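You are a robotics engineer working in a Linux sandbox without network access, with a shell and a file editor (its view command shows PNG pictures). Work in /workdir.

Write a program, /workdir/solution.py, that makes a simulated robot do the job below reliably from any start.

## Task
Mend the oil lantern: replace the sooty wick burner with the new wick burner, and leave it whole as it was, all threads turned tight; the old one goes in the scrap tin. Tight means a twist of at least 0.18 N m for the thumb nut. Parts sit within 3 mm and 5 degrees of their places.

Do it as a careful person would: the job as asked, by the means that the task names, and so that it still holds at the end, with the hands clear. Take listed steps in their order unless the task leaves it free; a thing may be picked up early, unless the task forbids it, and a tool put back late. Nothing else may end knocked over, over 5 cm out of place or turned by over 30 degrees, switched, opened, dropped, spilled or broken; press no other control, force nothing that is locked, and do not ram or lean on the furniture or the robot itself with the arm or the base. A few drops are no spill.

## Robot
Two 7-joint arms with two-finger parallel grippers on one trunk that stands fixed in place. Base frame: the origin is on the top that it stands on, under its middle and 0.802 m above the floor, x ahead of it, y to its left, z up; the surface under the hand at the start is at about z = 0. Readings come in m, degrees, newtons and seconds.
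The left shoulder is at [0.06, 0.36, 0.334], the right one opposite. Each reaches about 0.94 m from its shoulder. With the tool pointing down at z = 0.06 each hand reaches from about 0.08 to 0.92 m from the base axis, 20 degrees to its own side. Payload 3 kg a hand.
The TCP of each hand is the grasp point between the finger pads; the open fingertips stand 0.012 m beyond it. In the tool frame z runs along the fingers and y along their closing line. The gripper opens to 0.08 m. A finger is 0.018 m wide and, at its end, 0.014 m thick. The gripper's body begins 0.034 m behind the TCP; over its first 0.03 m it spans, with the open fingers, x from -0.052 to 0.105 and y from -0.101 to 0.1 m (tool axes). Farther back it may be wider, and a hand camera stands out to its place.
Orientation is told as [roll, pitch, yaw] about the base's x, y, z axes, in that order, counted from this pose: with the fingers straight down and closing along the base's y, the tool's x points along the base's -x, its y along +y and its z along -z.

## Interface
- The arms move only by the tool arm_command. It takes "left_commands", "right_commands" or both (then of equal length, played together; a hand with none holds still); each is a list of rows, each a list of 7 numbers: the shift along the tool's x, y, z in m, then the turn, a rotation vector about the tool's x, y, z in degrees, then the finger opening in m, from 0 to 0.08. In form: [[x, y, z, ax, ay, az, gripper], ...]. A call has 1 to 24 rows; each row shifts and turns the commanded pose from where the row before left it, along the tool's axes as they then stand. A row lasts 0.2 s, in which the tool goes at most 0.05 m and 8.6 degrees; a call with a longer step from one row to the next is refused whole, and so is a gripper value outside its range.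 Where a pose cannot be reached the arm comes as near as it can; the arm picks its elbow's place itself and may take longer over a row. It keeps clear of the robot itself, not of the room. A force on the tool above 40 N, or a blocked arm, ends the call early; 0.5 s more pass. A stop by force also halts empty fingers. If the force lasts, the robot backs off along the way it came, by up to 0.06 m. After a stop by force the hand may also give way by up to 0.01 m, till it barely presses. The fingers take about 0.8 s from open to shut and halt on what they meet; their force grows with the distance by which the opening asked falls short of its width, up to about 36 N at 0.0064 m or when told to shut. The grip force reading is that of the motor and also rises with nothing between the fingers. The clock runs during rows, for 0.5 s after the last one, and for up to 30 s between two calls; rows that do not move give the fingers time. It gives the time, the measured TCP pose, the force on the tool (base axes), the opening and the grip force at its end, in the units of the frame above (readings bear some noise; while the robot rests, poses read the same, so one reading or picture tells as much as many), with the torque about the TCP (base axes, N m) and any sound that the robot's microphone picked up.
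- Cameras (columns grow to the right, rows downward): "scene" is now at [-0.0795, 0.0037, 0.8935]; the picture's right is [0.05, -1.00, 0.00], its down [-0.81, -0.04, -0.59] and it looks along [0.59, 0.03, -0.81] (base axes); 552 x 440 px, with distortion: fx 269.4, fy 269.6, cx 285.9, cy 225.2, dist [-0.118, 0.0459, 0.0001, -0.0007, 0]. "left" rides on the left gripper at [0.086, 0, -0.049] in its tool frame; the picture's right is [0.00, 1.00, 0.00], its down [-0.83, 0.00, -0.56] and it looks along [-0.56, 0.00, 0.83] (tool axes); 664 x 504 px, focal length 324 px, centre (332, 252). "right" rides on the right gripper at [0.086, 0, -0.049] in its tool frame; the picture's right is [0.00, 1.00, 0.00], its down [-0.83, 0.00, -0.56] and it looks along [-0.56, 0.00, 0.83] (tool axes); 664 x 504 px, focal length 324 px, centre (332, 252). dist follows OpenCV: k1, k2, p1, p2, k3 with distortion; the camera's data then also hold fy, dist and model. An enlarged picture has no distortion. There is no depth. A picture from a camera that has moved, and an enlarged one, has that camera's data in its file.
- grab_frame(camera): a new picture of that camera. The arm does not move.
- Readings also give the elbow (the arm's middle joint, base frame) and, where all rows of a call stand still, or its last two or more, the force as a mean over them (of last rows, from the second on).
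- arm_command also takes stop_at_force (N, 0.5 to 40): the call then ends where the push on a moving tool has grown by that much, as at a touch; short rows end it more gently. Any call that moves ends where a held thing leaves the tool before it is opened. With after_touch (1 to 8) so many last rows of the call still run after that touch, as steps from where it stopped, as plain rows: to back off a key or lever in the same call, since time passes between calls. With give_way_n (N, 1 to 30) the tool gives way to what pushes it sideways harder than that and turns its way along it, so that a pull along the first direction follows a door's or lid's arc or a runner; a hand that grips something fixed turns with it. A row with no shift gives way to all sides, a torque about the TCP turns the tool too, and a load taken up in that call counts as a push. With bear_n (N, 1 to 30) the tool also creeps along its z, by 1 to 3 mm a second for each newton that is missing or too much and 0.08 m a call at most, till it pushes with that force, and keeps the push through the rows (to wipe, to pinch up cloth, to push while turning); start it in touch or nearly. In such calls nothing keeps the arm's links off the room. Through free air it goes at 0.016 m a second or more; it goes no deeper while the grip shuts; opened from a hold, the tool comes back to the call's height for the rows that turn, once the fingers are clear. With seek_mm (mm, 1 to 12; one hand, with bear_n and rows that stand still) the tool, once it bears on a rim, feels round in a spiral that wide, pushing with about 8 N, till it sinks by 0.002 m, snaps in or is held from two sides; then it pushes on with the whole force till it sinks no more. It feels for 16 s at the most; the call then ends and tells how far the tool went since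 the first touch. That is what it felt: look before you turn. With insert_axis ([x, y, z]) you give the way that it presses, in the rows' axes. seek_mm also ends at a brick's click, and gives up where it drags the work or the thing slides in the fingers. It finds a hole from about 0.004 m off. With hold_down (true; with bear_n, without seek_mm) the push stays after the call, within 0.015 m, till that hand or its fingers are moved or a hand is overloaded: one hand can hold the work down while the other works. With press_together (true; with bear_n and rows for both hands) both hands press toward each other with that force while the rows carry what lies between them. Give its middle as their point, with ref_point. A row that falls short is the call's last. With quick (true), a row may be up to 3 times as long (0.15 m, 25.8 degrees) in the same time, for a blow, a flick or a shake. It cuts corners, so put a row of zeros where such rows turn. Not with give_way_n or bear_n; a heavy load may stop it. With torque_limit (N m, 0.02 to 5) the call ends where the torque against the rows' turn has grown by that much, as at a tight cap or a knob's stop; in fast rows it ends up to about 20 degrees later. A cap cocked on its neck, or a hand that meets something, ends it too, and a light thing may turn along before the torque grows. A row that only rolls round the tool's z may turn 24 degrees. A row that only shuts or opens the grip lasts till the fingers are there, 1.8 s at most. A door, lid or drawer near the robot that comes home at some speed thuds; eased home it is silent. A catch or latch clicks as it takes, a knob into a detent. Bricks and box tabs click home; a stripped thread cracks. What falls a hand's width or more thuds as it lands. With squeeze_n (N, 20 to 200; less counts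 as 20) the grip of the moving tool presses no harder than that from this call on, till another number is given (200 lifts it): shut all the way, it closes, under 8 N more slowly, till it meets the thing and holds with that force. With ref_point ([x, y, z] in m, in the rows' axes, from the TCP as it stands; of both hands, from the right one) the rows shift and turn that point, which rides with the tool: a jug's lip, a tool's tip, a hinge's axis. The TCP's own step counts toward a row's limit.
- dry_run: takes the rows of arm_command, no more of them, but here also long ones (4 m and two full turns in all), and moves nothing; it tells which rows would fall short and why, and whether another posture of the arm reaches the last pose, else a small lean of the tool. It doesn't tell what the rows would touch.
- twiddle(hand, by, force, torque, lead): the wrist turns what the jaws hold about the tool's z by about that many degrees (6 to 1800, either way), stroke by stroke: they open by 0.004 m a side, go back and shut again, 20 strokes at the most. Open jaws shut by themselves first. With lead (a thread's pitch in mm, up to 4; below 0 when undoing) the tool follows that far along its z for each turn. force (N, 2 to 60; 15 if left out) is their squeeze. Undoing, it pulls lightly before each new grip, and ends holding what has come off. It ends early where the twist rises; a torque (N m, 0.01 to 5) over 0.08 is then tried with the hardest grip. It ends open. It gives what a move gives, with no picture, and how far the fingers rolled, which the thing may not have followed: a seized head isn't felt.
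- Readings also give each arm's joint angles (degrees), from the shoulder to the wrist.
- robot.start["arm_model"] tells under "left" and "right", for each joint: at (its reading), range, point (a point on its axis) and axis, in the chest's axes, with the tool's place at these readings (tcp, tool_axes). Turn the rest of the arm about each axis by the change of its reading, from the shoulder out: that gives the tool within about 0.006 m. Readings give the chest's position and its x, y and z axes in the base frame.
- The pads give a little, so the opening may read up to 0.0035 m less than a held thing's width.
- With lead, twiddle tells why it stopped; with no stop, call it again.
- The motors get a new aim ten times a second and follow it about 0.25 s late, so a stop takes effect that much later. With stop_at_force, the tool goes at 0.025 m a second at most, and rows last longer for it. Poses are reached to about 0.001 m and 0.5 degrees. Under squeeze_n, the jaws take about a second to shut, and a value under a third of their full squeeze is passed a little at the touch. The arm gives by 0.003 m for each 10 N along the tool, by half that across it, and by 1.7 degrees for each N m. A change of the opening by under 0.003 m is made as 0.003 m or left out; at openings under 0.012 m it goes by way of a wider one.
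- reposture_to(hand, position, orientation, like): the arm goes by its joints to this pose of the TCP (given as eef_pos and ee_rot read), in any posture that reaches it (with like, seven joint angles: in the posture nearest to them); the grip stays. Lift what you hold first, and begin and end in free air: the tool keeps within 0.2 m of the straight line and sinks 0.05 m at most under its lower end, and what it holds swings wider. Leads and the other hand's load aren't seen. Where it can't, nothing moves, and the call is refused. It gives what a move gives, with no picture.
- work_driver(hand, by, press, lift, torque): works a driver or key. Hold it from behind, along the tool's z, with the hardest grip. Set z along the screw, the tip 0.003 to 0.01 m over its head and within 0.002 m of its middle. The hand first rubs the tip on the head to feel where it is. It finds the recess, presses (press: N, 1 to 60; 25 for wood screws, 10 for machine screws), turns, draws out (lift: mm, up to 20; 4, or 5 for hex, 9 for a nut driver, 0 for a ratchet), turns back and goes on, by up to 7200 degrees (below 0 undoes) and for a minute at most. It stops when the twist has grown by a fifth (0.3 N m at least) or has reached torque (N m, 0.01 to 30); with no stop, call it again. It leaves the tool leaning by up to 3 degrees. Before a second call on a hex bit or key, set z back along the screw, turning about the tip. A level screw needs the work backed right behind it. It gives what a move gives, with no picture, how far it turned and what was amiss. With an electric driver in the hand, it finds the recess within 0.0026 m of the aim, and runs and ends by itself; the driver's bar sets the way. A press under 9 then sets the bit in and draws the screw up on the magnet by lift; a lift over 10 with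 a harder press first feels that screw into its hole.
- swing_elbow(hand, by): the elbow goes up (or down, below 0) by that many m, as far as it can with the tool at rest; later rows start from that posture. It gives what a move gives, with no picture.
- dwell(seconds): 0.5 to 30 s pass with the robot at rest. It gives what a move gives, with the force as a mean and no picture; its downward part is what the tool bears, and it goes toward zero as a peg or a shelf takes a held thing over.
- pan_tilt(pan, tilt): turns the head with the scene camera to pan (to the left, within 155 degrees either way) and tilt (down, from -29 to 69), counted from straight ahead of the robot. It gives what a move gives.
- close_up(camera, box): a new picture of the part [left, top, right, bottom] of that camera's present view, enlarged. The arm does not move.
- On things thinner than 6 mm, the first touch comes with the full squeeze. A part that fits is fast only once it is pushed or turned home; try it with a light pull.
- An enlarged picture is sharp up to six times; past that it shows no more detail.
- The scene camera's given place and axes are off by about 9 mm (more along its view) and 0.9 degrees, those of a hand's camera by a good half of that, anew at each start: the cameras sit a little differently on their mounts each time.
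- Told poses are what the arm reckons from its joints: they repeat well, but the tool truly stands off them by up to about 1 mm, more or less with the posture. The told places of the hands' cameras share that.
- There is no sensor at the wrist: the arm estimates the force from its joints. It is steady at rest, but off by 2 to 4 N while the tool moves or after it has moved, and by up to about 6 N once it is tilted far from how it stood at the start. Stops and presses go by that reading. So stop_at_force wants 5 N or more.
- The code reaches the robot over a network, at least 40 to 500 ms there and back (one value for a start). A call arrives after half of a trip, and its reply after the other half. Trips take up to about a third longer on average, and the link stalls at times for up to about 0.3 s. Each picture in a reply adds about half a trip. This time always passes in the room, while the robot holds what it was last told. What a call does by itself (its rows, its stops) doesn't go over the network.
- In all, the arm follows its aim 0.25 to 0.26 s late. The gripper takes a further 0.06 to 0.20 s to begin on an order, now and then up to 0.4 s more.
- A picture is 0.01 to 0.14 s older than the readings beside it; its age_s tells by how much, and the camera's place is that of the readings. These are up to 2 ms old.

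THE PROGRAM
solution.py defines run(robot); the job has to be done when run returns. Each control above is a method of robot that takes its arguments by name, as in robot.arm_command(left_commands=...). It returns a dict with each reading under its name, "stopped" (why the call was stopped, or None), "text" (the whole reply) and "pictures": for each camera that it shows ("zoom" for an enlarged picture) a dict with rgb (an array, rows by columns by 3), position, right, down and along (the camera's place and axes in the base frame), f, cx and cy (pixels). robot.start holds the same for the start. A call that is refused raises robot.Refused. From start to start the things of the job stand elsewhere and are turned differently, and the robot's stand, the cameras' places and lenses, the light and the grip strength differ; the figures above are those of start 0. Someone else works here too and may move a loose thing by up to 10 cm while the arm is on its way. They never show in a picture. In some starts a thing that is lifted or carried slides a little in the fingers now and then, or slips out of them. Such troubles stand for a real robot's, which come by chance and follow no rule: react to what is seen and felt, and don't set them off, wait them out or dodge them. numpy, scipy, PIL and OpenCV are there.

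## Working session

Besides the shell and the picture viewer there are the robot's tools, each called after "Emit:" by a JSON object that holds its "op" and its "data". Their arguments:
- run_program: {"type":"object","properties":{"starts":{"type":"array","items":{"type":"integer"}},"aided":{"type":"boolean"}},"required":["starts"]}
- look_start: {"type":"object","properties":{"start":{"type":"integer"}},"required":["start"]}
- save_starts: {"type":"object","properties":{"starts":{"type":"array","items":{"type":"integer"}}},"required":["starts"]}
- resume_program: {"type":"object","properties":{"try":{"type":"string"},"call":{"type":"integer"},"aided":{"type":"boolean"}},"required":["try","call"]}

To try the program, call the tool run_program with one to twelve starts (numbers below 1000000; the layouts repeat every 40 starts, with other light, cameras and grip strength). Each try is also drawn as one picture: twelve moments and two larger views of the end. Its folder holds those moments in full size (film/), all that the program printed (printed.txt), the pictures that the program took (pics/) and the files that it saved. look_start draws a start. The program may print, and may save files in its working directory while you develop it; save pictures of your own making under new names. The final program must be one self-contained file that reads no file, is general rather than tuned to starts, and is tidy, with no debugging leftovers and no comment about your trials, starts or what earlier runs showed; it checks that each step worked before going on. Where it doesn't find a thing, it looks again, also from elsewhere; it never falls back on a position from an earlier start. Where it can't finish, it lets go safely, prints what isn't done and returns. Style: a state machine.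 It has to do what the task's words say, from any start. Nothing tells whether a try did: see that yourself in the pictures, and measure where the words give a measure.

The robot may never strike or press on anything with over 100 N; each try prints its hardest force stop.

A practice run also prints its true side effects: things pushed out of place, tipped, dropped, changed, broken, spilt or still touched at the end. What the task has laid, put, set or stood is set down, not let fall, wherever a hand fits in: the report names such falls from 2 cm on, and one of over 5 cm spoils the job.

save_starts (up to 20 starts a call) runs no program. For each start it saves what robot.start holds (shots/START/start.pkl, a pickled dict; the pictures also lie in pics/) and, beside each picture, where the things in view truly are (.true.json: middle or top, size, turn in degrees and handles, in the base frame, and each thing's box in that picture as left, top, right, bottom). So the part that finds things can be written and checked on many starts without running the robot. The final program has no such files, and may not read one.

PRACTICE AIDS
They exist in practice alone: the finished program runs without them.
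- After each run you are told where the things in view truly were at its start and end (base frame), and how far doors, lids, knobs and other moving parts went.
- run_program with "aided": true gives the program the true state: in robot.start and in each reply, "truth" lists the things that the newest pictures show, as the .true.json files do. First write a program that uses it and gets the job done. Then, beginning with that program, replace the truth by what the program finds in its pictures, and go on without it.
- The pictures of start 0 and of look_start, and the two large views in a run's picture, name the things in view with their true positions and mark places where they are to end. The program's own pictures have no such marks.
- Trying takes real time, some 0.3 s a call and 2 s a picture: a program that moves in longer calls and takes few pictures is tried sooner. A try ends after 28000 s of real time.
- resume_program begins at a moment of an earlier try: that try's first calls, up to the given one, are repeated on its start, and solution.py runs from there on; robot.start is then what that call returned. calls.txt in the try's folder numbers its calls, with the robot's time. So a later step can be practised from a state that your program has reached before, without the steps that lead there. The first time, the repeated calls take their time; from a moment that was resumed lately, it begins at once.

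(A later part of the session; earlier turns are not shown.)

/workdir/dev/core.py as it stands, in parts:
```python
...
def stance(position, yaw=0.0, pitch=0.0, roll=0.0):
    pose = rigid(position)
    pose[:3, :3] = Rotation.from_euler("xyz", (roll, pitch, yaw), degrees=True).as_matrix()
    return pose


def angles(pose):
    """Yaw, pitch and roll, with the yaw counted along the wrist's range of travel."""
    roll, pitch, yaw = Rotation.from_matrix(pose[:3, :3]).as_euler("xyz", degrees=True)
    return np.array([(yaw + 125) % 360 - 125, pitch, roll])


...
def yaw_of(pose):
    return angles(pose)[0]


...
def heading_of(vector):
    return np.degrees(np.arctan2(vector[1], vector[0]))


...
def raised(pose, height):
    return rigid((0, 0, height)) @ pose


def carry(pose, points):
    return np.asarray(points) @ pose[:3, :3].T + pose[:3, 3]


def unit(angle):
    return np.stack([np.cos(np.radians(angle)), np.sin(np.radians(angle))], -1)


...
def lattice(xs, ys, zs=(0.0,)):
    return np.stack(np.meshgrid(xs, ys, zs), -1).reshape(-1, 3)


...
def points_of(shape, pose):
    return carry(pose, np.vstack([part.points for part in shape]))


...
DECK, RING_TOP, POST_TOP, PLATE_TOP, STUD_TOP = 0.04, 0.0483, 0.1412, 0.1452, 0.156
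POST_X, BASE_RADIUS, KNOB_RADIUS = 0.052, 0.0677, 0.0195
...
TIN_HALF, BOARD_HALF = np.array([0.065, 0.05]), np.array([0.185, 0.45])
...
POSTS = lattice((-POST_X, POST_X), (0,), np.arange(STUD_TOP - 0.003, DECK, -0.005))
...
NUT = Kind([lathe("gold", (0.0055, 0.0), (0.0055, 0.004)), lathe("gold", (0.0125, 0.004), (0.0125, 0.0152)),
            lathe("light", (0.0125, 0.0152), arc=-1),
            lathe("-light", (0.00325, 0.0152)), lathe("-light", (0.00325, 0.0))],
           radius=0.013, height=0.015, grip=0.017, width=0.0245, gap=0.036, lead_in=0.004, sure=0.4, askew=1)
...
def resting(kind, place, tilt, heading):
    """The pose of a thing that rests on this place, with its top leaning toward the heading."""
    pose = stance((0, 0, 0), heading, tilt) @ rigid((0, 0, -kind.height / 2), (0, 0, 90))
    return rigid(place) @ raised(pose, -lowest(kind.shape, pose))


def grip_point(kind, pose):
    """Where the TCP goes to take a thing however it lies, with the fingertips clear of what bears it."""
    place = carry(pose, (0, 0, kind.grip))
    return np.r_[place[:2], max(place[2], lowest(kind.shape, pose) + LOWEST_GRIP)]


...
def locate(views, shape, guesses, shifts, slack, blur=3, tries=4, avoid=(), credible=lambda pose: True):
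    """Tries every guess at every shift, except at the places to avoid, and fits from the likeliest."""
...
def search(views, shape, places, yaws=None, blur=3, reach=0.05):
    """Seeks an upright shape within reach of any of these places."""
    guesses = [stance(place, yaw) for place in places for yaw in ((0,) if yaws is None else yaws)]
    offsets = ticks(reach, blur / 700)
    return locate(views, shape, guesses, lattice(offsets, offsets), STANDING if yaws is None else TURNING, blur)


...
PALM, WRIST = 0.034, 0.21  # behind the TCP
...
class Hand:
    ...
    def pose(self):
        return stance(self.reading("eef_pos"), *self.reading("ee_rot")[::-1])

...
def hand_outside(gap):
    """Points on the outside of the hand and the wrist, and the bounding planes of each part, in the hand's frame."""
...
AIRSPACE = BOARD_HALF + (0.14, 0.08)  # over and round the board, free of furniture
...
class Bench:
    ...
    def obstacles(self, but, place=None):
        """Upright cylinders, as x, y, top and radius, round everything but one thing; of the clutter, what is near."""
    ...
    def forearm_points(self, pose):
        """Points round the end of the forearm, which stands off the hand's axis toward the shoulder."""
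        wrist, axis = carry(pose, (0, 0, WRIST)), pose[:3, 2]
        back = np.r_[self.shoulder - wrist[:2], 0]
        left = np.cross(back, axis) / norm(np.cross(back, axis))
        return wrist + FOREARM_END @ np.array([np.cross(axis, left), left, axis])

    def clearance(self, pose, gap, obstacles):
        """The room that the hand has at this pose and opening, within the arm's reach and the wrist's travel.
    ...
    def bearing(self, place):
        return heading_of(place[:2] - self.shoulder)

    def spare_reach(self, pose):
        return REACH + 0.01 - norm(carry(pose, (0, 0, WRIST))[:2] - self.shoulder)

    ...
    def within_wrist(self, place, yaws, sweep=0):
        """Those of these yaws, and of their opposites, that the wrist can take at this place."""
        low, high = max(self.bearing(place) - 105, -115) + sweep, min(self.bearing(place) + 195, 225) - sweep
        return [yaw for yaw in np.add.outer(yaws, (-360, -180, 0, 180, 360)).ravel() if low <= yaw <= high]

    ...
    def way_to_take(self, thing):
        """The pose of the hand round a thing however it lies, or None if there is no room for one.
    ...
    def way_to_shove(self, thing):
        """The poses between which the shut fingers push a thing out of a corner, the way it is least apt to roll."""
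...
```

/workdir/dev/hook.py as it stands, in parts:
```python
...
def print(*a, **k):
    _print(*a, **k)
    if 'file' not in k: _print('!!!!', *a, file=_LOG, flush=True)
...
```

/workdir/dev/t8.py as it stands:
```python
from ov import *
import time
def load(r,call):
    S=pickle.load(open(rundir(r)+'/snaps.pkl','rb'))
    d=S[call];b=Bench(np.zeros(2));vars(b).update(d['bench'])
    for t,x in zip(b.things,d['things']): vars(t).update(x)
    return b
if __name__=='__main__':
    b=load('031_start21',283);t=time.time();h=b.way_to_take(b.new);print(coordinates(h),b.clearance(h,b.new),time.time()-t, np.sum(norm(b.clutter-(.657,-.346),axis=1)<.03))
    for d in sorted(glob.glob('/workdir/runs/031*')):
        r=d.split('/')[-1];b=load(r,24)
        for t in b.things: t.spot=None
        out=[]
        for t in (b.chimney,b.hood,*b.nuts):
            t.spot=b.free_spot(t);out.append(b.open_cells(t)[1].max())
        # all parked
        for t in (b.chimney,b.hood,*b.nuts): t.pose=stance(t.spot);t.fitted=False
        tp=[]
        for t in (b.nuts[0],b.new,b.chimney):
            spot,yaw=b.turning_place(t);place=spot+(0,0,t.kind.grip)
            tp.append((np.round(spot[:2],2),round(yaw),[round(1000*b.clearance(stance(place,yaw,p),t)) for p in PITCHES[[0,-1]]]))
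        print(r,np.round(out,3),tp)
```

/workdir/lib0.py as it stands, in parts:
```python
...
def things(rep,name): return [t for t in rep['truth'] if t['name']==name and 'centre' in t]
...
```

```bash
cd /workdir/dev; cat > t30.py <<'EOF'
# coverage of the planners for things that lie on or by the lantern
import glob,pickle,collections,sys,time
from core import *
from t8 import load
np.set_printoptions(precision=3,suppress=True,linewidth=200)
which=sys.argv[1]; rng=np.random.default_rng(int(sys.argv[2])); C=collections.Counter(); N=int(sys.argv[3])
def floor(r): return np.where(r<0.0151,0.0503,np.where(r<0.0283,RING_TOP,np.where(r<0.058,DECK,np.where(r<BASE_RADIUS,0.034,0))))
runs=sorted(glob.glob('/workdir/runs/054*')+glob.glob('/workdir/runs/05[01]*'))
for k in range(N):
    f=runs[rng.integers(len(runs))]; S=pickle.load(open(f+'/snaps.pkl','rb'))
    want={'old':('take_off',4),'new':('fit',5),'nut':('unscrew',0),'nut2':('fit',1)}[which]
    calls=[c for c,d in S.items() if d['state']==want[0] and d['tasks'][0][0]==want[1]]
    if not calls: continue
    b=load(f.split('/')[-1],calls[0]); th=b.things[want[1]]; th.fitted=False; th.astray=True; th.rise=0
    while True:
        r,a=(0.055*np.sqrt(rng.uniform()) if rng.uniform()<.75 else rng.uniform(.08,.1)),rng.uniform(0,360)
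        tilt=rng.choice([75,81,90,100,110]) if th.kind is not NUT else rng.choice([0,30,90,180,180])
        p=resting(th.kind,(*r*unit(a),0),tilt,rng.uniform(0,360)); P=points_of(th.kind.shape,p); R=norm(P[:,:2],axis=1)
        if r>.06 and R.min()<BASE_RADIUS: continue
        p=raised(p,(floor(R)-P[:,2]).max())
        if min(norm(P[:,:2]-(x,0),axis=1).min() for x in (-POST_X,POST_X))<0.005: continue
        if cv2.pointPolygonTest(cv2.convexHull(P[:,:2].astype(np.float32)),(POST_X*np.sign(p[0,3]),0),False)>0: continue
        if b.chimney.fitted and R.min()<0.0285: continue
        if b.chimney.fitted and r<0.03: continue
        break
    th.pose=b.lantern@p; t=time.time()
    res='take' if b.way_to_take(th) is not None else 'shove'; extra=''
    if res=='shove':
        try:
            s,e=b.way_to_shove(th); extra=f"way {heading_of((inv(b.lantern)@e-inv(b.lantern)@s)[:3,3]):.0f} len {norm((e-s)[:3,3]):.3f} hand {angles(inv(b.lantern)@e).round()}"
        except Setback: res='none'
    C[res,r>.06]+=1
    if res!='take' and len(sys.argv)>4: print(f[-11:],res,(P.mean(0)[:2]*1000).round(),'tilt',tilt,'head %.0f'%heading_of(p[:3,2]),'yaw-bearing %.0f'%(yaw_of(b.lantern)-b.bearing(b.lantern[:3,3])),extra,'%.1fs'%(time.time()-t),flush=True)
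print(which,sorted(C.items()))
EOF
(timeout 550 python3 t30.py old 1 50 v > /tmp/a.txt 2>&1 &) ; timeout 550 python3 t30.py nut 1 50 v > /tmp/b.txt 2>&1; sleep 20; cat /tmp/a.txt /tmp/b.txt
```

```text
51_start105 shove [-42.  27.] tilt 100 head 10 yaw-bearing 48 way -170 len 0.070 hand [-80. -33.   0.] 9.2s
051_start95 none [-17.  11.] tilt 100 head 73 yaw-bearing 77  12.4s
51_start106 none [-92. -24.] tilt 110 head 58 yaw-bearing 11  3.8s
050_start92 shove [67. 60.] tilt 90 head -80 yaw-bearing 70 way -60 len 0.070 hand [30. 15.  0.] 10.1s
54_start111 none [-90.  -6.] tilt 81 head -89 yaw-bearing 74  6.5s
051_start95 shove [  9. -12.] tilt 110 head -50 yaw-bearing 77 way 90 len 0.070 hand [-90.  45.  -0.] 13.3s
050_start90 none [58. 81.] tilt 75 head -38 yaw-bearing 75  5.2s
051_start99 shove [ 35. -86.] tilt 81 head -164 yaw-bearing 114 way -4 len 0.070 hand [86.  0.  0.] 6.3s
050_start87 none [-31.  10.] tilt 90 head 132 yaw-bearing 29  8.3s
050_start86 none [-20.  -0.] tilt 90 head -77 yaw-bearing 56  7.6s
54_start117 shove [53. 73.] tilt 81 head -13 yaw-bearing 11 way -13 len 0.070 hand [-103.    0.    0.] 10.0s
54_start108 shove [ 15. -22.] tilt 75 head 140 yaw-bearing 127 way 140 len 0.070 hand [-100.   45.    0.] 13.2s
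54_start118 none [-32.  30.] tilt 81 head -179 yaw-bearing 110  14.8s
51_start101 none [ 20. -14.] tilt 81 head 6 yaw-bearing 36  14.0s
54_start111 shove [ 50. -69.] tilt 81 head -142 yaw-bearing 74 way 38 len 0.070 hand [-52.   0.   0.] 7.1s
051_start95 shove [ 14. -90.] tilt 75 head -169 yaw-bearing 77 way 11 len 0.070 hand [101.   0.   0.] 9.2s
54_start114 none [28. 19.] tilt 75 head -144 yaw-bearing 115  6.8s
050_start84 none [24. 17.] tilt 81 head -93 yaw-bearing 81  11.9s
051_start95 none [-9.  5.] tilt 100 head -113 yaw-bearing 77  12.1s
050_start89 none [7. 3.] tilt 75 head 78 yaw-bearing 52  7.5s
051_start96 none [16. -4.] tilt 110 head -89 yaw-bearing 51  13.9s
050_start88 shove [-11. -12.] tilt 75 head -138 yaw-bearing 52 way 62 len 0.070 hand [-88.  45.  -0.] 8.5s
050_start87 shove [ 83. -48.] tilt 75 head -119 yaw-bearing 29 way 61 len 0.070 hand [121. -15.   0.] 5.8s
51_start106 none [7. 3.] tilt 100 head -13 yaw-bearing 11  13.2s
51_start102 shove [  3. -87.] tilt 100 head 24 yaw-bearing 96 way 24 len 0.070 hand [84.  0.  0.] 7.1s
051_start99 none [-38. -14.] tilt 75 head 180 yaw-bearing 114  13.9s
old [(('none', np.False_), 12), (('none', True), 3), (('shove', np.False_), 4), (('shove', True), 7), (('take', np.False_), 19), (('take', True), 5)]
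51_start105 none [ 79. -26.] tilt 90 head 112 yaw-bearing 45  10.7s
54_start114 shove [-84. -27.] tilt 90 head 10 yaw-bearing 105 way -90 len 0.060 hand [ -0. -33.  -0.] 8.3s
54_start114 shove [-85.   8.] tilt 30 head -7 yaw-bearing 105 way -87 len 0.060 hand [  3. -33.  -0.] 8.5s
54_start109 none [67. 60.] tilt 90 head -80 yaw-bearing 108  16.1s
051_start98 none [ 26. -35.] tilt 90 head -147 yaw-bearing 66  20.3s
051_start95 none [-13.  88.] tilt 180 head -128 yaw-bearing 73  13.6s
050_start83 none [-10.  49.] tilt 90 head -130 yaw-bearing 51  14.7s
050_start90 none [58. 81.] tilt 0 head 0 yaw-bearing 72  12.0s
54_start107 none [46. 19.] tilt 180 head -63 yaw-bearing 20  18.7s
51_start104 none [-35. -38.] tilt 0 head 0 yaw-bearing 45  15.5s
54_start118 none [36. 36.] tilt 180 head 68 yaw-bearing 104  17.8s
54_start118 none [-32.  30.] tilt 30 head -179 yaw-bearing 104  17.0s
51_start101 none [-4. 55.] tilt 30 head -142 yaw-bearing 36  19.3s
050_start93 none [23. 35.] tilt 0 head 0 yaw-bearing 87  17.3s
54_start117 none [98. 14.] tilt 180 head 43 yaw-bearing 10  8.3s
54_start110 none [-28. -38.] tilt 30 head -142 yaw-bearing 31  16.5s
51_start104 none [25. 38.] tilt 0 head 0 yaw-bearing 45  17.8s
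050_start87 none [86. 12.] tilt 90 head 22 yaw-bearing 23  9.4s
54_start116 none [-32. -29.] tilt 90 head 12 yaw-bearing 82  16.2s
54_start114 none [  3. -87.] tilt 90 head 60 yaw-bearing 105  6.2s
050_start85 none [-32. -43.] tilt 180 head -149 yaw-bearing 76  17.1s
050_start88 none [-18.  83.] tilt 90 head -91 yaw-bearing 51  11.2s
54_start112 none [ 24. -43.] tilt 180 head -134 yaw-bearing 32  23.4s
050_start89 none [ 19. -46.] tilt 0 head 0 yaw-bearing 49  12.8s
050_start89 none [13. 43.] tilt 0 head 0 yaw-bearing 49  10.0s
51_start103 none [10. 45.] tilt 180 head 116 yaw-bearing 59  9.2s
54_start118 none [17. 49.] tilt 180 head 37 yaw-bearing 104  15.0s
050_start83 none [-36.  19.] tilt 180 head -52 yaw-bearing 51  16.1s
050_start85 none [ 16. -44.] tilt 180 head 98 yaw-bearing 76  17.8s
51_start105 none [ 81. -55.] tilt 180 head -35 yaw-bearing 45  7.9s
54_start107 none [-30.  37.] tilt 0 head 0 yaw-bearing 20  27.4s
```

```bash
cd /workdir/dev; cat > cases.py <<'EOF'
# synthetic resting poses on or by the lantern
import glob,pickle,collections,sys,time
from core import *
from t8 import load
np.set_printoptions(precision=3,suppress=True,linewidth=200)
def floor(r): return np.where(r<0.0151,0.0503,np.where(r<0.0283,RING_TOP,np.where(r<0.058,DECK,np.where(r<BASE_RADIUS,0.034,0))))
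runs=sorted(glob.glob('/workdir/runs/054*')+glob.glob('/workdir/runs/05[01]*'))
def cases(which,seed,N,on=.6):
    rng=np.random.default_rng(seed)
    for k in range(N):
        f=runs[rng.integers(len(runs))]; S=pickle.load(open(f+'/snaps.pkl','rb'))
        want={'old':('take_off',4),'new':('fit',5),'nut':('unscrew',0),'nut2':('fit',1)}[which]
        calls=[c for c,d in S.items() if d['state']==want[0] and d['tasks'][0][0]==want[1]]
        if not calls: continue
        b=load(f.split('/')[-1],calls[0]); th=b.things[want[1]]; th.fitted=False; th.astray=True; th.rise=0
        top=rng.uniform()<on
        while True:
            r,a=(0.055*np.sqrt(rng.uniform()) if top else rng.uniform(.08,.12)),rng.uniform(0,360)
            tilt=rng.choice([75,81,90,100,110]) if th.kind is not NUT else rng.choice([25,90,180,180])
            p=resting(th.kind,(*r*unit(a),0),tilt,rng.uniform(0,360)); P=points_of(th.kind.shape,p); R=norm(P[:,:2],axis=1)
            if r>.06 and R.min()<BASE_RADIUS: continue
            p=raised(p,(floor(R)-P[:,2]).max())
            if min(norm(P[:,:2]-(x,0),axis=1).min() for x in (-POST_X,POST_X))<0.005: continue
            if cv2.pointPolygonTest(cv2.convexHull(P[:,:2].astype(np.float32)),(POST_X*np.sign(p[0,3]),0),False)>0: continue
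            if b.chimney.fitted and (R.min()<0.0285 or r<0.03): continue
            break
        th.pose=b.lantern@p
        yield b,th,top,f"{f[-9:]} at {(P.mean(0)[:2]*1000).round()} tilt {tilt} head {heading_of(p[:3,2]):.0f} yaw-bearing {yaw_of(b.lantern)-b.bearing(b.lantern[:3,3]):.0f} dist {norm(th.pose[:2,3]-b.shoulder):.2f}"
def terms(self, pose, gap, obstacles):
        points, parts = hand_outside(gap)
        n=len(points)
        points = np.vstack([carry(pose, points), self.forearm_points(pose)])
        posts = carry(inv(pose) @ self.lantern, POSTS)
        aside = norm(points[:, None, :2] - obstacles[:, :2], axis=2) - obstacles[:, 3]
        above = points[:, None, 2] - obstacles[:, 2]
        local = carry(inv(self.board), points)
        inside = (AIRSPACE - abs(np.c_[local[:, 0].clip(0), local[:, 1]])).min()
        marks, (yaw, pitch, _) = lattice((-0.1, 0), (-0.05, 0.05), (0, WRIST)), angles(pose)
        M=np.maximum(aside, 10 * above)
        return dict(obst=M[:n].min(),fore=M[n:].min(),air=0.005 + max(inside, 0.05 * inside),posts=min((posts @ planes[:, :3].T + planes[:, 3]).max(1).min() - 0.005 for planes in parts),
                   board=np.maximum((abs(local[:, :2]) - BOARD_HALF).max(1), 10 * local[:, 2]).min(),slope=(local[:, 0] + BOARD_HALF[0] + 0.03 + 0.4 * local[:, 2]).min(),
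                   reach=self.spare_reach(pose),wrist=0.003 * (yaw - self.bearing(pose[:3, 3]) + 107 + min(pitch, 0)))
EOF
cat > t31.py <<'EOF'
from cases import *
for b,th,top,name in cases(sys.argv[1],int(sys.argv[2]),int(sys.argv[3]),float(sys.argv[4])):
    if b.way_to_take(th) is not None: continue
    t=time.time(); ob=b.obstacles(th); place=grip_point(th.kind,th.pose); out=[]
    for gap in (th.kind.gap,0.0):
        best=[]
        for yaw in b.within_wrist(place,np.arange(0,180,15)):
            for pitch in (-50,-40,-33,-15,0,15,30,45,57,68):
                h=stance(place,yaw,pitch); best.append((min(b.clearance(h,gap,ob),.004)-1e-5*abs(pitch),yaw,pitch))
        r,yaw,pitch=max(best); T=terms(b,stance(place,yaw,pitch),gap,ob)
        out.append(f"gap {gap}: {r*1000:.0f} yaw-b {yaw-b.bearing(place):.0f} p {pitch} {min(T,key=T.get)}")
    print(name,'|',' | '.join(out),'%.1fs'%(time.time()-t),flush=True)
EOF
(timeout 550 python3 t31.py old 1 50 .7 > /tmp/a.txt 2>&1 &) ; timeout 550 python3 t31.py nut 1 60 .3 > /tmp/b.txt 2>&1; sleep 10; cat /tmp/a.txt; echo; cat /tmp/b.txt
```

```text
_start105 at [ 81. -28.] tilt 90 head 112 yaw-bearing 48 dist 0.79 | gap 0.048: -15 yaw-b 70 p 15 obst | gap 0.0: -10 yaw-b 85 p 30 obst 1.3s
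0_start94 at [-3. -3.] tilt 90 head -101 yaw-bearing 42 dist 0.65 | gap 0.048: -2 yaw-b 176 p 0 posts | gap 0.0: 1 yaw-b 131 p -50 posts 2.6s
_start118 at [ 30. -24.] tilt 110 head 152 yaw-bearing 110 dist 0.66 | gap 0.048: -2 yaw-b 27 p 30 obst | gap 0.0: -1 yaw-b 27 p 30 obst 2.7s
1_start96 at [ 39. -22.] tilt 90 head -62 yaw-bearing 51 dist 0.70 | gap 0.048: -7 yaw-b 77 p -40 posts | gap 0.0: -3 yaw-b 77 p -33 posts 3.3s
_start104 at [  3. -27.] tilt 110 head 76 yaw-bearing 46 dist 0.72 | gap 0.048: -0 yaw-b 125 p -33 reach | gap 0.0: -0 yaw-b 125 p -33 reach 2.6s
_start110 at [-19.  14.] tilt 81 head 2 yaw-bearing 31 dist 0.65 | gap 0.048: -1 yaw-b 112 p 57 posts | gap 0.0: 3 yaw-b 112 p 57 posts 3.7s
1_start98 at [-12. -14.] tilt 81 head 137 yaw-bearing 69 dist 0.65 | gap 0.048: -2 yaw-b -75 p -15 posts | gap 0.0: 2 yaw-b 150 p -50 posts 3.1s
0_start83 at [ 25. -26.] tilt 100 head -132 yaw-bearing 54 dist 0.70 | gap 0.048: -2 yaw-b 52 p -15 posts | gap 0.0: -2 yaw-b 52 p -15 posts 3.0s
0_start85 at [-1. 15.] tilt 81 head -85 yaw-bearing 79 dist 0.55 | gap 0.048: -3 yaw-b 58 p 0 posts | gap 0.0: -3 yaw-b 58 p 0 posts 3.6s
0_start89 at [-29.  16.] tilt 100 head -121 yaw-bearing 52 dist 0.61 | gap 0.048: -2 yaw-b -40 p -40 posts | gap 0.0: -2 yaw-b -40 p -50 posts 2.4s
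0_start93 at [ 5. 17.] tilt 90 head 102 yaw-bearing 90 dist 0.58 | gap 0.048: 2 yaw-b -72 p 0 posts | gap 0.0: 2 yaw-b -72 p 0 posts 2.9s
1_start97 at [34. 18.] tilt 75 head 77 yaw-bearing 33 dist 0.64 | gap 0.048: 0 yaw-b -64 p -40 posts | gap 0.0: -2 yaw-b -64 p -40 posts 2.3s
0_start93 at [21. -5.] tilt 90 head 106 yaw-bearing 90 dist 0.60 | gap 0.048: -6 yaw-b 46 p -15 posts | gap 0.0: -3 yaw-b -14 p 68 obst 2.2s
_start102 at [ -8. -85.] tilt 100 head 141 yaw-bearing 96 dist 0.71 | gap 0.048: 4 yaw-b 182 p 0 obst | gap 0.0: 4 yaw-b 182 p 0 obst 1.3s
_start100 at [15. -3.] tilt 100 head -166 yaw-bearing 64 dist 0.62 | gap 0.048: -3 yaw-b 22 p -15 posts | gap 0.0: -1 yaw-b -38 p 68 obst 1.7s
1_start95 at [-22.  -2.] tilt 75 head 52 yaw-bearing 77 dist 0.57 | gap 0.048: -5 yaw-b -56 p -15 posts | gap 0.0: -4 yaw-b -11 p 68 posts 3.4s
_start108 at [19.  5.] tilt 100 head 63 yaw-bearing 127 dist 0.59 | gap 0.048: -6 yaw-b 167 p -15 posts | gap 0.0: -3 yaw-b 32 p -50 posts 3.4s
_start109 at [ 35. -10.] tilt 75 head -17 yaw-bearing 111 dist 0.64 | gap 0.048: -2 yaw-b 60 p 68 posts | gap 0.0: -10 yaw-b 135 p -33 posts 2.8s
0_start90 at [ 47. -19.] tilt 100 head 8 yaw-bearing 75 dist 0.64 | gap 0.048: -0 yaw-b 189 p -40 reach | gap 0.0: -2 yaw-b 159 p -40 posts 2.8s
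0_start86 at [-14. -10.] tilt 75 head 94 yaw-bearing 56 dist 0.67 | gap 0.048: -4 yaw-b 96 p 15 posts | gap 0.0: 1 yaw-b 141 p -50 posts 2.0s
0_start92 at [ 4. 15.] tilt 81 head 149 yaw-bearing 70 dist 0.71 | gap 0.048: 0 yaw-b -96 p 0 posts | gap 0.0: 4 yaw-b -21 p -40 posts 2.3s
0_start84 at [92. 13.] tilt 90 head -63 yaw-bearing 81 dist 0.55 | gap 0.048: -1 yaw-b -84 p -15 posts | gap 0.0: 3 yaw-b 51 p 57 obst 1.2s
_start118 at [ 23. -23.] tilt 75 head 151 yaw-bearing 110 dist 0.67 | gap 0.048: -1 yaw-b 13 p 30 obst | gap 0.0: -1 yaw-b 43 p 45 obst 2.1s
_start116 at [-33. -29.] tilt 90 head 12 yaw-bearing 83 dist 0.61 | gap 0.048: 2 yaw-b 169 p -33 obst | gap 0.0: 3 yaw-b 154 p -40 posts 2.0s

_start105 at [ 81. -27.] tilt 180 head 112 yaw-bearing 45 dist 0.78 | gap 0.036: -16 yaw-b 71 p 15 reach | gap 0.0: -14 yaw-b 86 p 30 obst 1.8s
_start114 at [ 22. -90.] tilt 180 head 109 yaw-bearing 105 dist 0.75 | gap 0.036: -11 yaw-b 78 p 30 obst | gap 0.0: -10 yaw-b 78 p 30 obst 2.1s
0_start87 at [-9. 47.] tilt 90 head -7 yaw-bearing 23 dist 0.60 | gap 0.036: -9 yaw-b -75 p -33 slope | gap 0.0: -8 yaw-b 75 p 57 obst 2.9s
1_start95 at [ 26. -35.] tilt 25 head 94 yaw-bearing 73 dist 0.61 | gap 0.036: -9 yaw-b 16 p 57 obst | gap 0.0: -12 yaw-b 181 p -40 obst 3.2s
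0_start89 at [ -8. -43.] tilt 90 head 101 yaw-bearing 49 dist 0.69 | gap 0.036: -12 yaw-b 111 p -50 obst | gap 0.0: -11 yaw-b 111 p -50 obst 2.0s
_start113 at [ 15. -41.] tilt 180 head 54 yaw-bearing 84 dist 0.65 | gap 0.036: -8 yaw-b 164 p -40 obst | gap 0.0: -6 yaw-b 179 p -33 obst 2.6s
_start112 at [-61.  61.] tilt 180 head -111 yaw-bearing 32 dist 0.46 | gap 0.036: -21 yaw-b -6 p 15 obst | gap 0.0: -21 yaw-b -6 p 15 obst 1.7s
0_start94 at [-27. -39.] tilt 25 head -48 yaw-bearing 39 dist 0.66 | gap 0.036: -4 yaw-b 134 p -40 obst | gap 0.0: -4 yaw-b 119 p -40 obst 2.0s
_start103 at [-61.  94.] tilt 180 head 71 yaw-bearing 59 dist 0.50 | gap 0.036: -10 yaw-b -2 p 15 obst | gap 0.0: -10 yaw-b -2 p 15 obst 1.2s
1_start95 at [-4. 90.] tilt 90 head 93 yaw-bearing 73 dist 0.48 | gap 0.036: -12 yaw-b -60 p 15 obst | gap 0.0: -12 yaw-b -60 p 15 obst 1.7s
0_start85 at [74. 78.] tilt 25 head 152 yaw-bearing 76 dist 0.54 | gap 0.036: -6 yaw-b -11 p 0 slope | gap 0.0: -6 yaw-b -11 p 0 slope 1.5s
0_start86 at [ 12. -47.] tilt 180 head -87 yaw-bearing 56 dist 0.69 | gap 0.036: -7 yaw-b 141 p -33 reach | gap 0.0: -7 yaw-b 141 p -33 reach 1.6s
0_start86 at [-44.  31.] tilt 180 head 106 yaw-bearing 56 dist 0.60 | gap 0.036: -12 yaw-b 7 p -40 obst | gap 0.0: -11 yaw-b 52 p -40 obst 1.6s
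1_start98 at [18. 44.] tilt 180 head 141 yaw-bearing 66 dist 0.60 | gap 0.036: -13 yaw-b -49 p -33 slope | gap 0.0: -13 yaw-b -49 p -33 slope 2.8s
_start116 at [ 94. -15.] tilt 25 head -135 yaw-bearing 82 dist 0.61 | gap 0.036: -4 yaw-b 53 p 57 obst | gap 0.0: -4 yaw-b 53 p 57 obst 1.2s
_start112 at [-73.  56.] tilt 180 head -21 yaw-bearing 32 dist 0.45 | gap 0.036: -20 yaw-b 11 p 15 obst | gap 0.0: -20 yaw-b 11 p 15 obst 1.7s
1_start97 at [-45.  17.] tilt 180 head 75 yaw-bearing 29 dist 0.57 | gap 0.036: -12 yaw-b 0 p -33 obst | gap 0.0: -12 yaw-b 0 p -33 posts 2.4s
_start104 at [-40. -31.] tilt 25 head -133 yaw-bearing 45 dist 0.68 | gap 0.036: -11 yaw-b 98 p -33 obst | gap 0.0: -11 yaw-b 98 p -33 obst 2.7s
1_start96 at [ 67. -80.] tilt 25 head -143 yaw-bearing 50 dist 0.79 | gap 0.036: -5 yaw-b 139 p 0 reach | gap 0.0: -5 yaw-b 139 p 0 reach 1.0s
1_start98 at [-41. -19.] tilt 180 head -17 yaw-bearing 66 dist 0.63 | gap 0.036: -9 yaw-b -56 p 68 obst | gap 0.0: -9 yaw-b -56 p 68 obst 2.3s
0_start88 at [-8. 90.] tilt 25 head 104 yaw-bearing 51 dist 0.54 | gap 0.036: -15 yaw-b -81 p 15 obst | gap 0.0: -15 yaw-b -81 p 15 obst 1.6s
_start101 at [-45.  25.] tilt 90 head 30 yaw-bearing 36 dist 0.52 | gap 0.036: -14 yaw-b 32 p -50 posts | gap 0.0: -14 yaw-b 17 p -33 slope 2.3s
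_start115 at [64. 55.] tilt 180 head 168 yaw-bearing 17 dist 0.65 | gap 0.036: 3 yaw-b 50 p 57 obst | gap 0.0: 1 yaw-b 50 p 57 obst 1.9s
_start117 at [103.  21.] tilt 25 head -69 yaw-bearing 10 dist 0.79 | gap 0.036: -10 yaw-b -28 p 0 obst | gap 0.0: -10 yaw-b -28 p 0 obst 0.9s
_start111 at [-33. -43.] tilt 25 head -19 yaw-bearing 72 dist 0.58 | gap 0.036: -3 yaw-b 160 p -40 obst | gap 0.0: -2 yaw-b -5 p 68 obst 1.9s
_start117 at [-73.  53.] tilt 180 head -19 yaw-bearing 10 dist 0.61 | gap 0.036: -7 yaw-b -44 p -15 obst | gap 0.0: -7 yaw-b -44 p -15 obst 2.6s
_start104 at [78. 27.] tilt 180 head 76 yaw-bearing 45 dist 0.73 | gap 0.036: -11 yaw-b 88 p 45 obst | gap 0.0: -7 yaw-b 88 p 57 obst 1.6s
0_start85 at [ -1. -50.] tilt 90 head 46 yaw-bearing 76 dist 0.64 | gap 0.036: -4 yaw-b 164 p -33 obst | gap 0.0: -3 yaw-b 164 p -40 obst 2.4s
_start109 at [-61. -62.] tilt 180 head 71 yaw-bearing 108 dist 0.73 | gap 0.036: -6 yaw-b 187 p -15 reach | gap 0.0: -6 yaw-b 187 p -15 reach 1.3s
_start115 at [ 78. -48.] tilt 25 head -175 yaw-bearing 17 dist 0.69 | gap 0.036: -5 yaw-b 148 p -33 reach | gap 0.0: -5 yaw-b 133 p -33 obst 0.9s
_start108 at [ 19. -46.] tilt 180 head -27 yaw-bearing 118 dist 0.62 | gap 0.036: -3 yaw-b 195 p -40 obst | gap 0.0: -0 yaw-b 30 p 57 obst 2.6s
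0_start89 at [-19. -50.] tilt 180 head 129 yaw-bearing 49 dist 0.68 | gap 0.036: 2 yaw-b 143 p -33 obst | gap 0.0: 2 yaw-b 143 p -33 obst 1.7s
```

```bash
cd /workdir/dev; cat > t32.py <<'EOF'
# where slipped things came to lie, relative to the lantern
import glob,re,pickle,collections
from core import *
rows=[]
for f in sorted(glob.glob('/workdir/runs/0[345]*/log.txt')):
    L=open(f).read().split('\n'); 
    for i,l in enumerate(L):
        m=re.match(r'!!!! (\w+): the (.*) slipped out',l)
        if not m: continue
        inj=any('TESTDROP' in x for x in L[max(i-3,0):i])
        key={'hood':'hd','chimney':'ch','sooty burner':'old','new burner':'new'}.get(m[2],'n')
        found=None; lan=None; nxt=[]
        for x in L[i+1:i+60]:
            if x.startswith('!!!!') and 'slipped' in x: break
            t=re.search(r' L\((-?\d+),(-?\d+),\d+ y(-?\d+)',x)
            if t and not lan: lan=[int(v) for v in t.groups()]
            t=re.search(r'see_fallen.locate.* q([\d.]+) .* tilt(\d+) head(-?\d+) mid\[\s*(-?\d+)\.\s+(-?\d+)\.\s+(-?\d+)',x)
            if t and not nxt: found=[float(v) for v in t.groups()]
            if x.startswith('== ') and found: nxt.append(x.split()[1])
        if found and lan:
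            p=carry(inv(stance((lan[0],lan[1],0),lan[2])),found[3:])
            rows.append((key,inj,round(norm(p[:2])),p.round().astype(int).tolist(),int(found[1]),m[1],nxt[:2],f.split('/')[-2]))
C=collections.Counter((r[0],r[1],'on' if r[2]<62 else 'near' if r[2]<125 else 'far') for r in rows)
for k in sorted(C): print(k,C[k])
for r in sorted(rows):
    if r[2]<125 and r[0] in('n','old','new'): print(r)
print(len(glob.glob('/workdir/runs/0[345]*/log.txt')))
EOF
python3 t32.py
```

```text
('ch', False, 'far') 3
('ch', False, 'on') 2
('ch', True, 'far') 11
('ch', True, 'near') 2
('ch', True, 'on') 11
('hd', False, 'far') 7
('hd', False, 'near') 1
('hd', True, 'far') 13
('hd', True, 'near') 5
('n', False, 'far') 40
('n', False, 'near') 6
('n', False, 'on') 3
('n', True, 'far') 15
('n', True, 'near') 8
('n', True, 'on') 24
('new', False, 'far') 7
('new', False, 'near') 1
('new', False, 'on') 3
('new', True, 'far') 3
('new', True, 'near') 1
('new', True, 'on') 10
('old', False, 'far') 2
('old', False, 'on') 2
('old', True, 'far') 2
('old', True, 'near') 5
('old', True, 'on') 6
('n', False, 51, [-51, 0, 169], 1, 'UNSCREW', ['NEXT_TASK', 'UNSCREW'], '054_start113')
('n', False, 57, [-55, 14, 168], 90, 'UNSCREW', ['RETRIEVE', 'NEXT_TASK'], '034_start25')
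('n', False, 59, [58, 13, 168], 90, 'UNSCREW', ['RETRIEVE', 'NEXT_TASK'], '039_start51')
('n', False, 82, [70, 42, 23], 91, 'RETRIEVE', ['RETRIEVE', 'NEXT_TASK'], '032_start19')
('n', False, 100, [85, -52, 23], 178, 'STAND_UP', ['RETRIEVE', 'NEXT_TASK'], '032_start27')
('n', False, 107, [73, -78, 17], 178, 'PARK', ['RETRIEVE', 'NEXT_TASK'], '031_start19')
('n', False, 114, [-111, 28, 18], 3, 'FIT', ['RETRIEVE', 'NEXT_TASK'], '031_start23')
('n', False, 116, [-113, -27, 18], 3, 'FIT', ['RETRIEVE', 'NEXT_TASK'], '038_start1')
('n', False, 119, [70, -96, 18], 2, 'FIT', ['PICK_UP', 'NEXT_TASK'], '045_start66')
('n', True, 36, [35, 11, 168], 90, 'FIT', ['RETRIEVE', 'NEXT_TASK'], '038_start5')
('n', True, 37, [-37, 1, 168], 90, 'UNSCREW', ['RETRIEVE', 'NEXT_TASK'], '037_start7')
('n', True, 40, [39, 9, 168], 90, 'FIT', ['RETRIEVE', 'NEXT_TASK'], '038_start6')
('n', True, 51, [-51, -1, 173], 174, 'UNSCREW', ['RETRIEVE', 'NEXT_TASK'], '038_start4')
('n', True, 51, [-51, 0, 169], 0, 'UNSCREW', ['NEXT_TASK', 'UNSCREW'], '037_start4')
('n', True, 51, [-51, 0, 169], 0, 'UNSCREW', ['NEXT_TASK', 'UNSCREW'], '037_start5')
('n', True, 51, [51, -1, 171], 113, 'UNSCREW', ['RETRIEVE', 'NEXT_TASK'], '037_start7')
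('n', True, 51, [51, 0, 169], 0, 'UNSCREW', ['NEXT_TASK', 'UNSCREW'], '037_start6')
('n', True, 51, [51, 0, 169], 1, 'UNSCREW', ['NEXT_TASK', 'UNSCREW'], '038_start6')
('n', True, 52, [-52, 0, 169], 0, 'UNSCREW', ['NEXT_TASK', 'UNSCREW'], '038_start5')
('n', True, 52, [-52, 0, 169], 1, 'FIT', ['NEXT_TASK', 'SCREW_DOWN'], '037_start6')
('n', True, 52, [-52, 0, 169], 1, 'UNSCREW', ['NEXT_TASK', 'UNSCREW'], '037_start8')
('n', True, 52, [-52, 1, 169], 0, 'UNSCREW', ['NEXT_TASK', 'UNSCREW'], '038_start2')
('n', True, 52, [-52, 1, 169], 1, 'FIT', ['NEXT_TASK', 'SCREW_DOWN'], '037_start3')
('n', True, 52, [-52, 1, 169], 1, 'FIT', ['NEXT_TASK', 'SCREW_DOWN'], '038_start6')
('n', True, 52, [-52, 1, 169], 1, 'UNSCREW', ['NEXT_TASK', 'UNSCREW'], '037_start2')
('n', True, 52, [-52, 1, 169], 1, 'UNSCREW', ['NEXT_TASK', 'UNSCREW'], '038_start7')
('n', True, 52, [-52, 1, 169], 1, 'UNSCREW', ['NEXT_TASK', 'UNSCREW'], '038_start8')
('n', True, 52, [52, 0, 169], 0, 'UNSCREW', ['NEXT_TASK', 'UNSCREW'], '037_start1')
('n', True, 52, [52, 0, 169], 0, 'UNSCREW', ['NEXT_TASK', 'UNSCREW'], '038_start2')
('n', True, 52, [52, 0, 171], 113, 'UNSCREW', ['RETRIEVE', 'NEXT_TASK'], '038_start7')
('n', True, 52, [52, 1, 169], 0, 'UNSCREW', ['NEXT_TASK', 'UNSCREW'], '038_start1')
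('n', True, 53, [-53, -1, 169], 1, 'FIT', ['NEXT_TASK', 'SCREW_DOWN'], '038_start3')
('n', True, 53, [53, 0, 169], 0, 'FIT', ['NEXT_TASK', 'SCREW_DOWN'], '037_start6')
('n', True, 65, [-64, -10, 163], 1, 'PARK', ['RETRIEVE', 'NEXT_TASK'], '040_start52')
('n', True, 80, [-26, 75, 18], 4, 'PARK', ['RETRIEVE', 'NEXT_TASK'], '032_start28')
('n', True, 92, [-83, 40, 18], 2, 'PARK', ['RETRIEVE', 'NEXT_TASK'], '032_start25')
('n', True, 93, [80, 48, 18], 2, 'PARK', ['RETRIEVE'], '032_start19')
('n', True, 95, [-83, 47, 17], 2, 'PARK', ['RETRIEVE', 'NEXT_TASK'], '040_start53')
('n', True, 100, [-70, -72, 18], 4, 'PARK', ['RETRIEVE', 'NEXT_TASK'], '040_start57')
('n', True, 110, [-110, -10, 18], 2, 'FIT', ['RETRIEVE', 'NEXT_TASK'], '038_start2')
('n', True, 124, [-6, 124, 17], 178, 'FIT', ['RETRIEVE', 'NEXT_TASK'], '032_start28')
('new', False, 0, [0, 0, 73], 1, 'FIT', ['NEXT_TASK', 'TAKE_OFF'], '051_start95')
('new', False, 1, [1, 0, 73], 1, 'FIT', ['NEXT_TASK', 'TAKE_OFF'], '054_start113')
('new', False, 5, [4, 3, 63], 41, 'FIT', ['RETRIEVE', 'NEXT_TASK'], '039_start45')
('new', False, 116, [-31, 111, 33], 0, 'FIT', ['PICK_UP', 'FIT'], '036_start39')
('new', True, 0, [0, 0, 73], 0, 'FIT', ['NEXT_TASK', 'NEXT_TASK'], '037_start7')
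('new', True, 0, [0, 0, 73], 0, 'FIT', ['NEXT_TASK', 'TAKE_OFF'], '047_start65')
('new', True, 0, [0, 0, 73], 1, 'FIT', ['NEXT_TASK', 'NEXT_TASK'], '037_start1')
('new', True, 1, [-1, 0, 73], 1, 'FIT', ['NEXT_TASK', 'NEXT_TASK'], '037_start8')
('new', True, 1, [0, -1, 73], 0, 'FIT', ['NEXT_TASK', 'TAKE_OFF'], '047_start73')
('new', True, 1, [0, 1, 73], 0, 'FIT', ['NEXT_TASK', 'NEXT_TASK'], '038_start1')
('new', True, 1, [0, 1, 73], 1, 'FIT', ['NEXT_TASK', 'TAKE_OFF'], '047_start78')
('new', True, 5, [-4, -3, 72], 114, 'FIT', ['RETRIEVE', 'NEXT_TASK'], '047_start67')
('new', True, 5, [-3, 4, 62], 41, 'FIT', ['NEXT_TASK', 'HUNT'], '040_start55')
('new', True, 7, [-4, -6, 78], 25, 'FIT', ['RETRIEVE', 'NEXT_TASK'], '038_start8')
('new', True, 83, [-7, -83, 26], 87, 'FIT', ['RETRIEVE', 'NEXT_TASK'], '034_start21')
('old', False, 7, [3, 7, 78], 24, 'TAKE_OFF', ['RETRIEVE', 'NEXT_TASK'], '050_start86')
('old', False, 26, [17, -20, 72], 119, 'TAKE_OFF', ['RETRIEVE', 'SHOVE'], '040_start58')
('old', True, 0, [0, 0, 73], 1, 'TAKE_OFF', ['NEXT_TASK', 'TAKE_OFF'], '038_start1')
('old', True, 0, [0, 0, 73], 1, 'TAKE_OFF', ['NEXT_TASK', 'TAKE_OFF'], '047_start73')
('old', True, 1, [0, -1, 73], 1, 'TAKE_OFF', ['NEXT_TASK', 'TAKE_OFF'], '047_start76')
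('old', True, 1, [1, -1, 73], 1, 'TAKE_OFF', ['NEXT_TASK', 'TAKE_OFF'], '037_start1')
('old', True, 1, [1, 0, 73], 1, 'TAKE_OFF', ['NEXT_TASK', 'TAKE_OFF'], '047_start63')
('old', True, 1, [1, 1, 73], 0, 'TAKE_OFF', ['NEXT_TASK', 'TAKE_OFF'], '047_start60')
('old', True, 72, [46, -56, 180], 150, 'SCRAP', ['RETRIEVE', 'NEXT_TASK'], '032_start29')
('old', True, 93, [86, -37, 33], 1, 'SCRAP', ['RETRIEVE', 'NEXT_TASK'], '040_start53')
('old', True, 105, [56, 89, 26], 90, 'SCRAP', ['RETRIEVE', 'NEXT_TASK'], '032_start26')
('old', True, 108, [78, 74, 33], 1, 'SCRAP', ['PICK_UP', 'SCRAP'], '040_start54')
('old', True, 109, [90, 62, 33], 0, 'SCRAP', ['PICK_UP', 'SCRAP'], '032_start27')
152
```

```bash
cd /workdir/dev; cat > t33.py <<'EOF'
from cases import *
def who(b,pose,gap,ob):
    points=carry(pose,hand_outside(gap)[0]); M=np.maximum(norm(points[:,None,:2]-ob[:,:2],axis=2)-ob[:,3],10*(points[:,None,2]-ob[:,2]))
    i,j=np.unravel_index(M.argmin(),M.shape); return f"hand{(hand_outside(gap)[0][i]*1000).round()} ob{(np.r_[carry(inv(b.lantern),ob[j,:3]),ob[j,3]]*1000).round()}"
n=0
for b,th,top,name in cases(sys.argv[1],int(sys.argv[2]),int(sys.argv[3]),float(sys.argv[4])):
    n+=1
    if len(sys.argv)>5:
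        for o in (*b.nuts,b.hood,b.chimney):
            if o is not th and o.fitted: o.fitted=False; o.pose=stance(o.spot,0); o.rise=0
    if b.way_to_take(th) is not None: continue
    t=time.time(); ob=b.obstacles(th); place=grip_point(th.kind,th.pose); gap=th.kind.gap
    best=[]
    for yaw in b.within_wrist(place,np.arange(0,180,10)):
        for pitch in (-33,-24,-15,-7,0,7,15,24,33,45,57):
            h=stance(place,yaw,pitch); best.append((min(b.clearance(h,gap,ob),.004)-1e-5*abs(pitch),yaw,pitch))
    r,yaw,pitch=max(best); T=terms(b,stance(place,yaw,pitch),gap,ob)
    print(name,f"{r*1000:.0f} yaw-b {yaw-b.bearing(place):.0f} p {pitch}",{k:round(v*1000) for k,v in T.items() if v<.002},who(b,stance(place,yaw,pitch),gap,ob),len(ob),flush=True)
print(n)
EOF
(timeout 550 python3 t33.py nut 2 60 0 strip > /tmp/a.txt 2>&1 &) ; timeout 550 python3 t33.py nut 2 60 0 > /tmp/b.txt 2>&1; sleep 5; cat /tmp/b.txt; echo; cat /tmp/a.txt
```

```text
_start113 at [94. 61.] tilt 90 head -144 yaw-bearing 84 dist 0.56 -12 yaw-b 161 p 0 {'obst': -10, 'posts': 2, 'slope': -12} hand[-46.  39. 110.] ob[ 52.  15. 145.  17.] 178
_start112 at [-13.  81.] tilt 180 head -123 yaw-bearing 32 dist 0.50 -13 yaw-b -30 p 7 {'obst': -13, 'posts': -2, 'slope': -3} hand[ 56. -21. 110.] ob[ -0.   0. 140.  28.] 247
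_start104 at [ 67. -79.] tilt 90 head 158 yaw-bearing 45 dist 0.80 -9 yaw-b 150 p 0 {'obst': -9, 'fore': -7, 'reach': -3} hand[ 60.   0. 110.] ob[ 52. -15. 145.  17.] 91
1_start98 at [72. 52.] tilt 90 head 14 yaw-bearing 66 dist 0.61 4 yaw-b -80 p -24 {} hand[52.  0. 50.] ob[ 52.  15. 145.  17.] 280
_start107 at [-92.  61.] tilt 180 head 71 yaw-bearing 20 dist 0.44 -8 yaw-b -63 p 7 {'obst': -7, 'posts': -6, 'slope': 1} hand[ 46.  39. 110.] ob[-52.  15. 145.  17.] 207
_start118 at [79. 68.] tilt 25 head 7 yaw-bearing 104 dist 0.57 -9 yaw-b -56 p 0 {'obst': -9} hand[ 46.  39. 110.] ob[ 52.  15. 145.  17.] 224
0_start84 at [87. 72.] tilt 90 head 21 yaw-bearing 79 dist 0.52 -6 yaw-b -102 p 7 {'obst': -6, 'slope': 0} hand[ 30.  52. 110.] ob[ 52.  15. 145.  17.] 203
_start118 at [48. 64.] tilt 90 head 76 yaw-bearing 104 dist 0.59 -4 yaw-b -3 p -7 {'obst': -4, 'slope': 0} hand[52. 22. 50.] ob[ 52.  15. 145.  17.] 270
_start116 at [ 81. -12.] tilt 180 head -139 yaw-bearing 82 dist 0.61 -1 yaw-b 64 p 57 {'obst': -1} hand[ -9. -18. -12.] ob[ 52. -15. 145.  17.] 235
0_start88 at [-67.  81.] tilt 180 head -109 yaw-bearing 51 dist 0.51 -10 yaw-b -30 p 7 {'obst': -10, 'posts': 1} hand[ 60.   0. 110.] ob[-52.  15. 145.  17.] 180
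0_start91 at [28. 80.] tilt 180 head 24 yaw-bearing 88 dist 0.43 -12 yaw-b -53 p 7 {'obst': -12, 'posts': -8, 'slope': -12} hand[ 46.  39. 110.] ob[  0.   0. 140.  28.] 217
1_start95 at [  9. 108.] tilt 180 head 27 yaw-bearing 73 dist 0.46 -17 yaw-b -22 p 24 {'obst': -17, 'posts': -3, 'slope': -1} hand[ 60.   0. 150.] ob[  0.   0. 140.  28.] 209
0_start88 at [-23. 106.] tilt 180 head 175 yaw-bearing 51 dist 0.52 -0 yaw-b -36 p 7 {'slope': 0} hand[ 56. -21. 110.] ob[-26.  15. 145.  17.] 190
_start114 at [-58. -74.] tilt 180 head 79 yaw-bearing 105 dist 0.75 -2 yaw-b 179 p -7 {'obst': -2, 'reach': 1} hand[52. 22. 50.] ob[-52. -15. 145.  17.] 125
0_start93 at [-4. 86.] tilt 180 head 57 yaw-bearing 87 dist 0.49 4 yaw-b 13 p -7 {} hand[  9. -18. -12.] ob[ 0.  0. 40. 68.] 220
1_start95 at [102.  40.] tilt 90 head 104 yaw-bearing 73 dist 0.57 -6 yaw-b 31 p 57 {'slope': -5} hand[ -9. -36. -12.] ob[ 52.  15. 145.  17.] 183
0_start91 at [46. 99.] tilt 90 head 108 yaw-bearing 88 dist 0.42 -18 yaw-b -15 p 24 {'obst': -17, 'posts': -17, 'slope': -11} hand[ 56. -21. 150.] ob[  0.   0. 140.  28.] 185
0_start94 at [ 87. -31.] tilt 25 head 39 yaw-bearing 39 dist 0.75 -10 yaw-b 168 p -7 {'obst': -10, 'fore': 1, 'posts': -4} hand[52. 22. 80.] ob[ 52. -15. 145.  17.] 160
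0_start84 at [86. 67.] tilt 25 head 167 yaw-bearing 79 dist 0.53 -7 yaw-b -40 p 0 {'obst': -7, 'slope': 2} hand[ 56. -21. 110.] ob[ 52.  15. 145.  17.] 195
60

_start113 at [94. 61.] tilt 90 head -144 yaw-bearing 84 dist 0.56 -7 yaw-b 81 p -7 {'obst': -2, 'posts': -7, 'slope': -2} hand[-70. -22.  36.] ob[ 0.  0. 48. 32.] 178
_start112 at [-13.  81.] tilt 180 head -123 yaw-bearing 32 dist 0.50 -1 yaw-b -40 p 7 {'slope': -1} hand[  9. -18. -12.] ob[-0.  0. 40. 68.] 247
_start104 at [ 67. -79.] tilt 90 head 158 yaw-bearing 45 dist 0.80 1 yaw-b 190 p 7 {'posts': 1} hand[  9. -18. -12.] ob[-0.  0. 40. 68.] 91
_start107 at [-92.  61.] tilt 180 head 71 yaw-bearing 20 dist 0.44 -4 yaw-b 187 p -7 {'posts': -2, 'slope': -4} hand[-70.  22.  36.] ob[-0.  0. 48. 32.] 207
_start116 at [ 81. -12.] tilt 180 head -139 yaw-bearing 82 dist 0.61 -1 yaw-b 64 p 57 {'obst': -1} hand[ 52. -22.  80.] ob[177. -53.  30.   7.] 235
0_start88 at [-67.  81.] tilt 180 head -109 yaw-bearing 51 dist 0.51 4 yaw-b 20 p 7 {} hand[  9. -50.   8.] ob[-0.  0. 40. 68.] 180
0_start91 at [28. 80.] tilt 180 head 24 yaw-bearing 88 dist 0.43 -3 yaw-b -33 p 15 {'obst': 0, 'posts': -3} hand[52.  0. 80.] ob[ 0.  0. 86. 16.] 217
1_start95 at [  9. 108.] tilt 180 head 27 yaw-bearing 73 dist 0.46 -3 yaw-b -22 p 24 {'obst': -2, 'posts': -3, 'slope': -1} hand[ 32. -13.  34.] ob[ 0.  0. 40. 68.] 209
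0_start91 at [46. 99.] tilt 90 head 108 yaw-bearing 88 dist 0.42 -8 yaw-b -35 p 24 {'posts': -2, 'slope': -8} hand[32. 13. 34.] ob[ 0.  0. 40. 68.] 185
0_start94 at [ 87. -31.] tilt 25 head 39 yaw-bearing 39 dist 0.75 -2 yaw-b 58 p 15 {'obst': -2, 'posts': -2, 'reach': 2} hand[ -9.  36. -12.] ob[-0.  0. 40. 68.] 160
60
```

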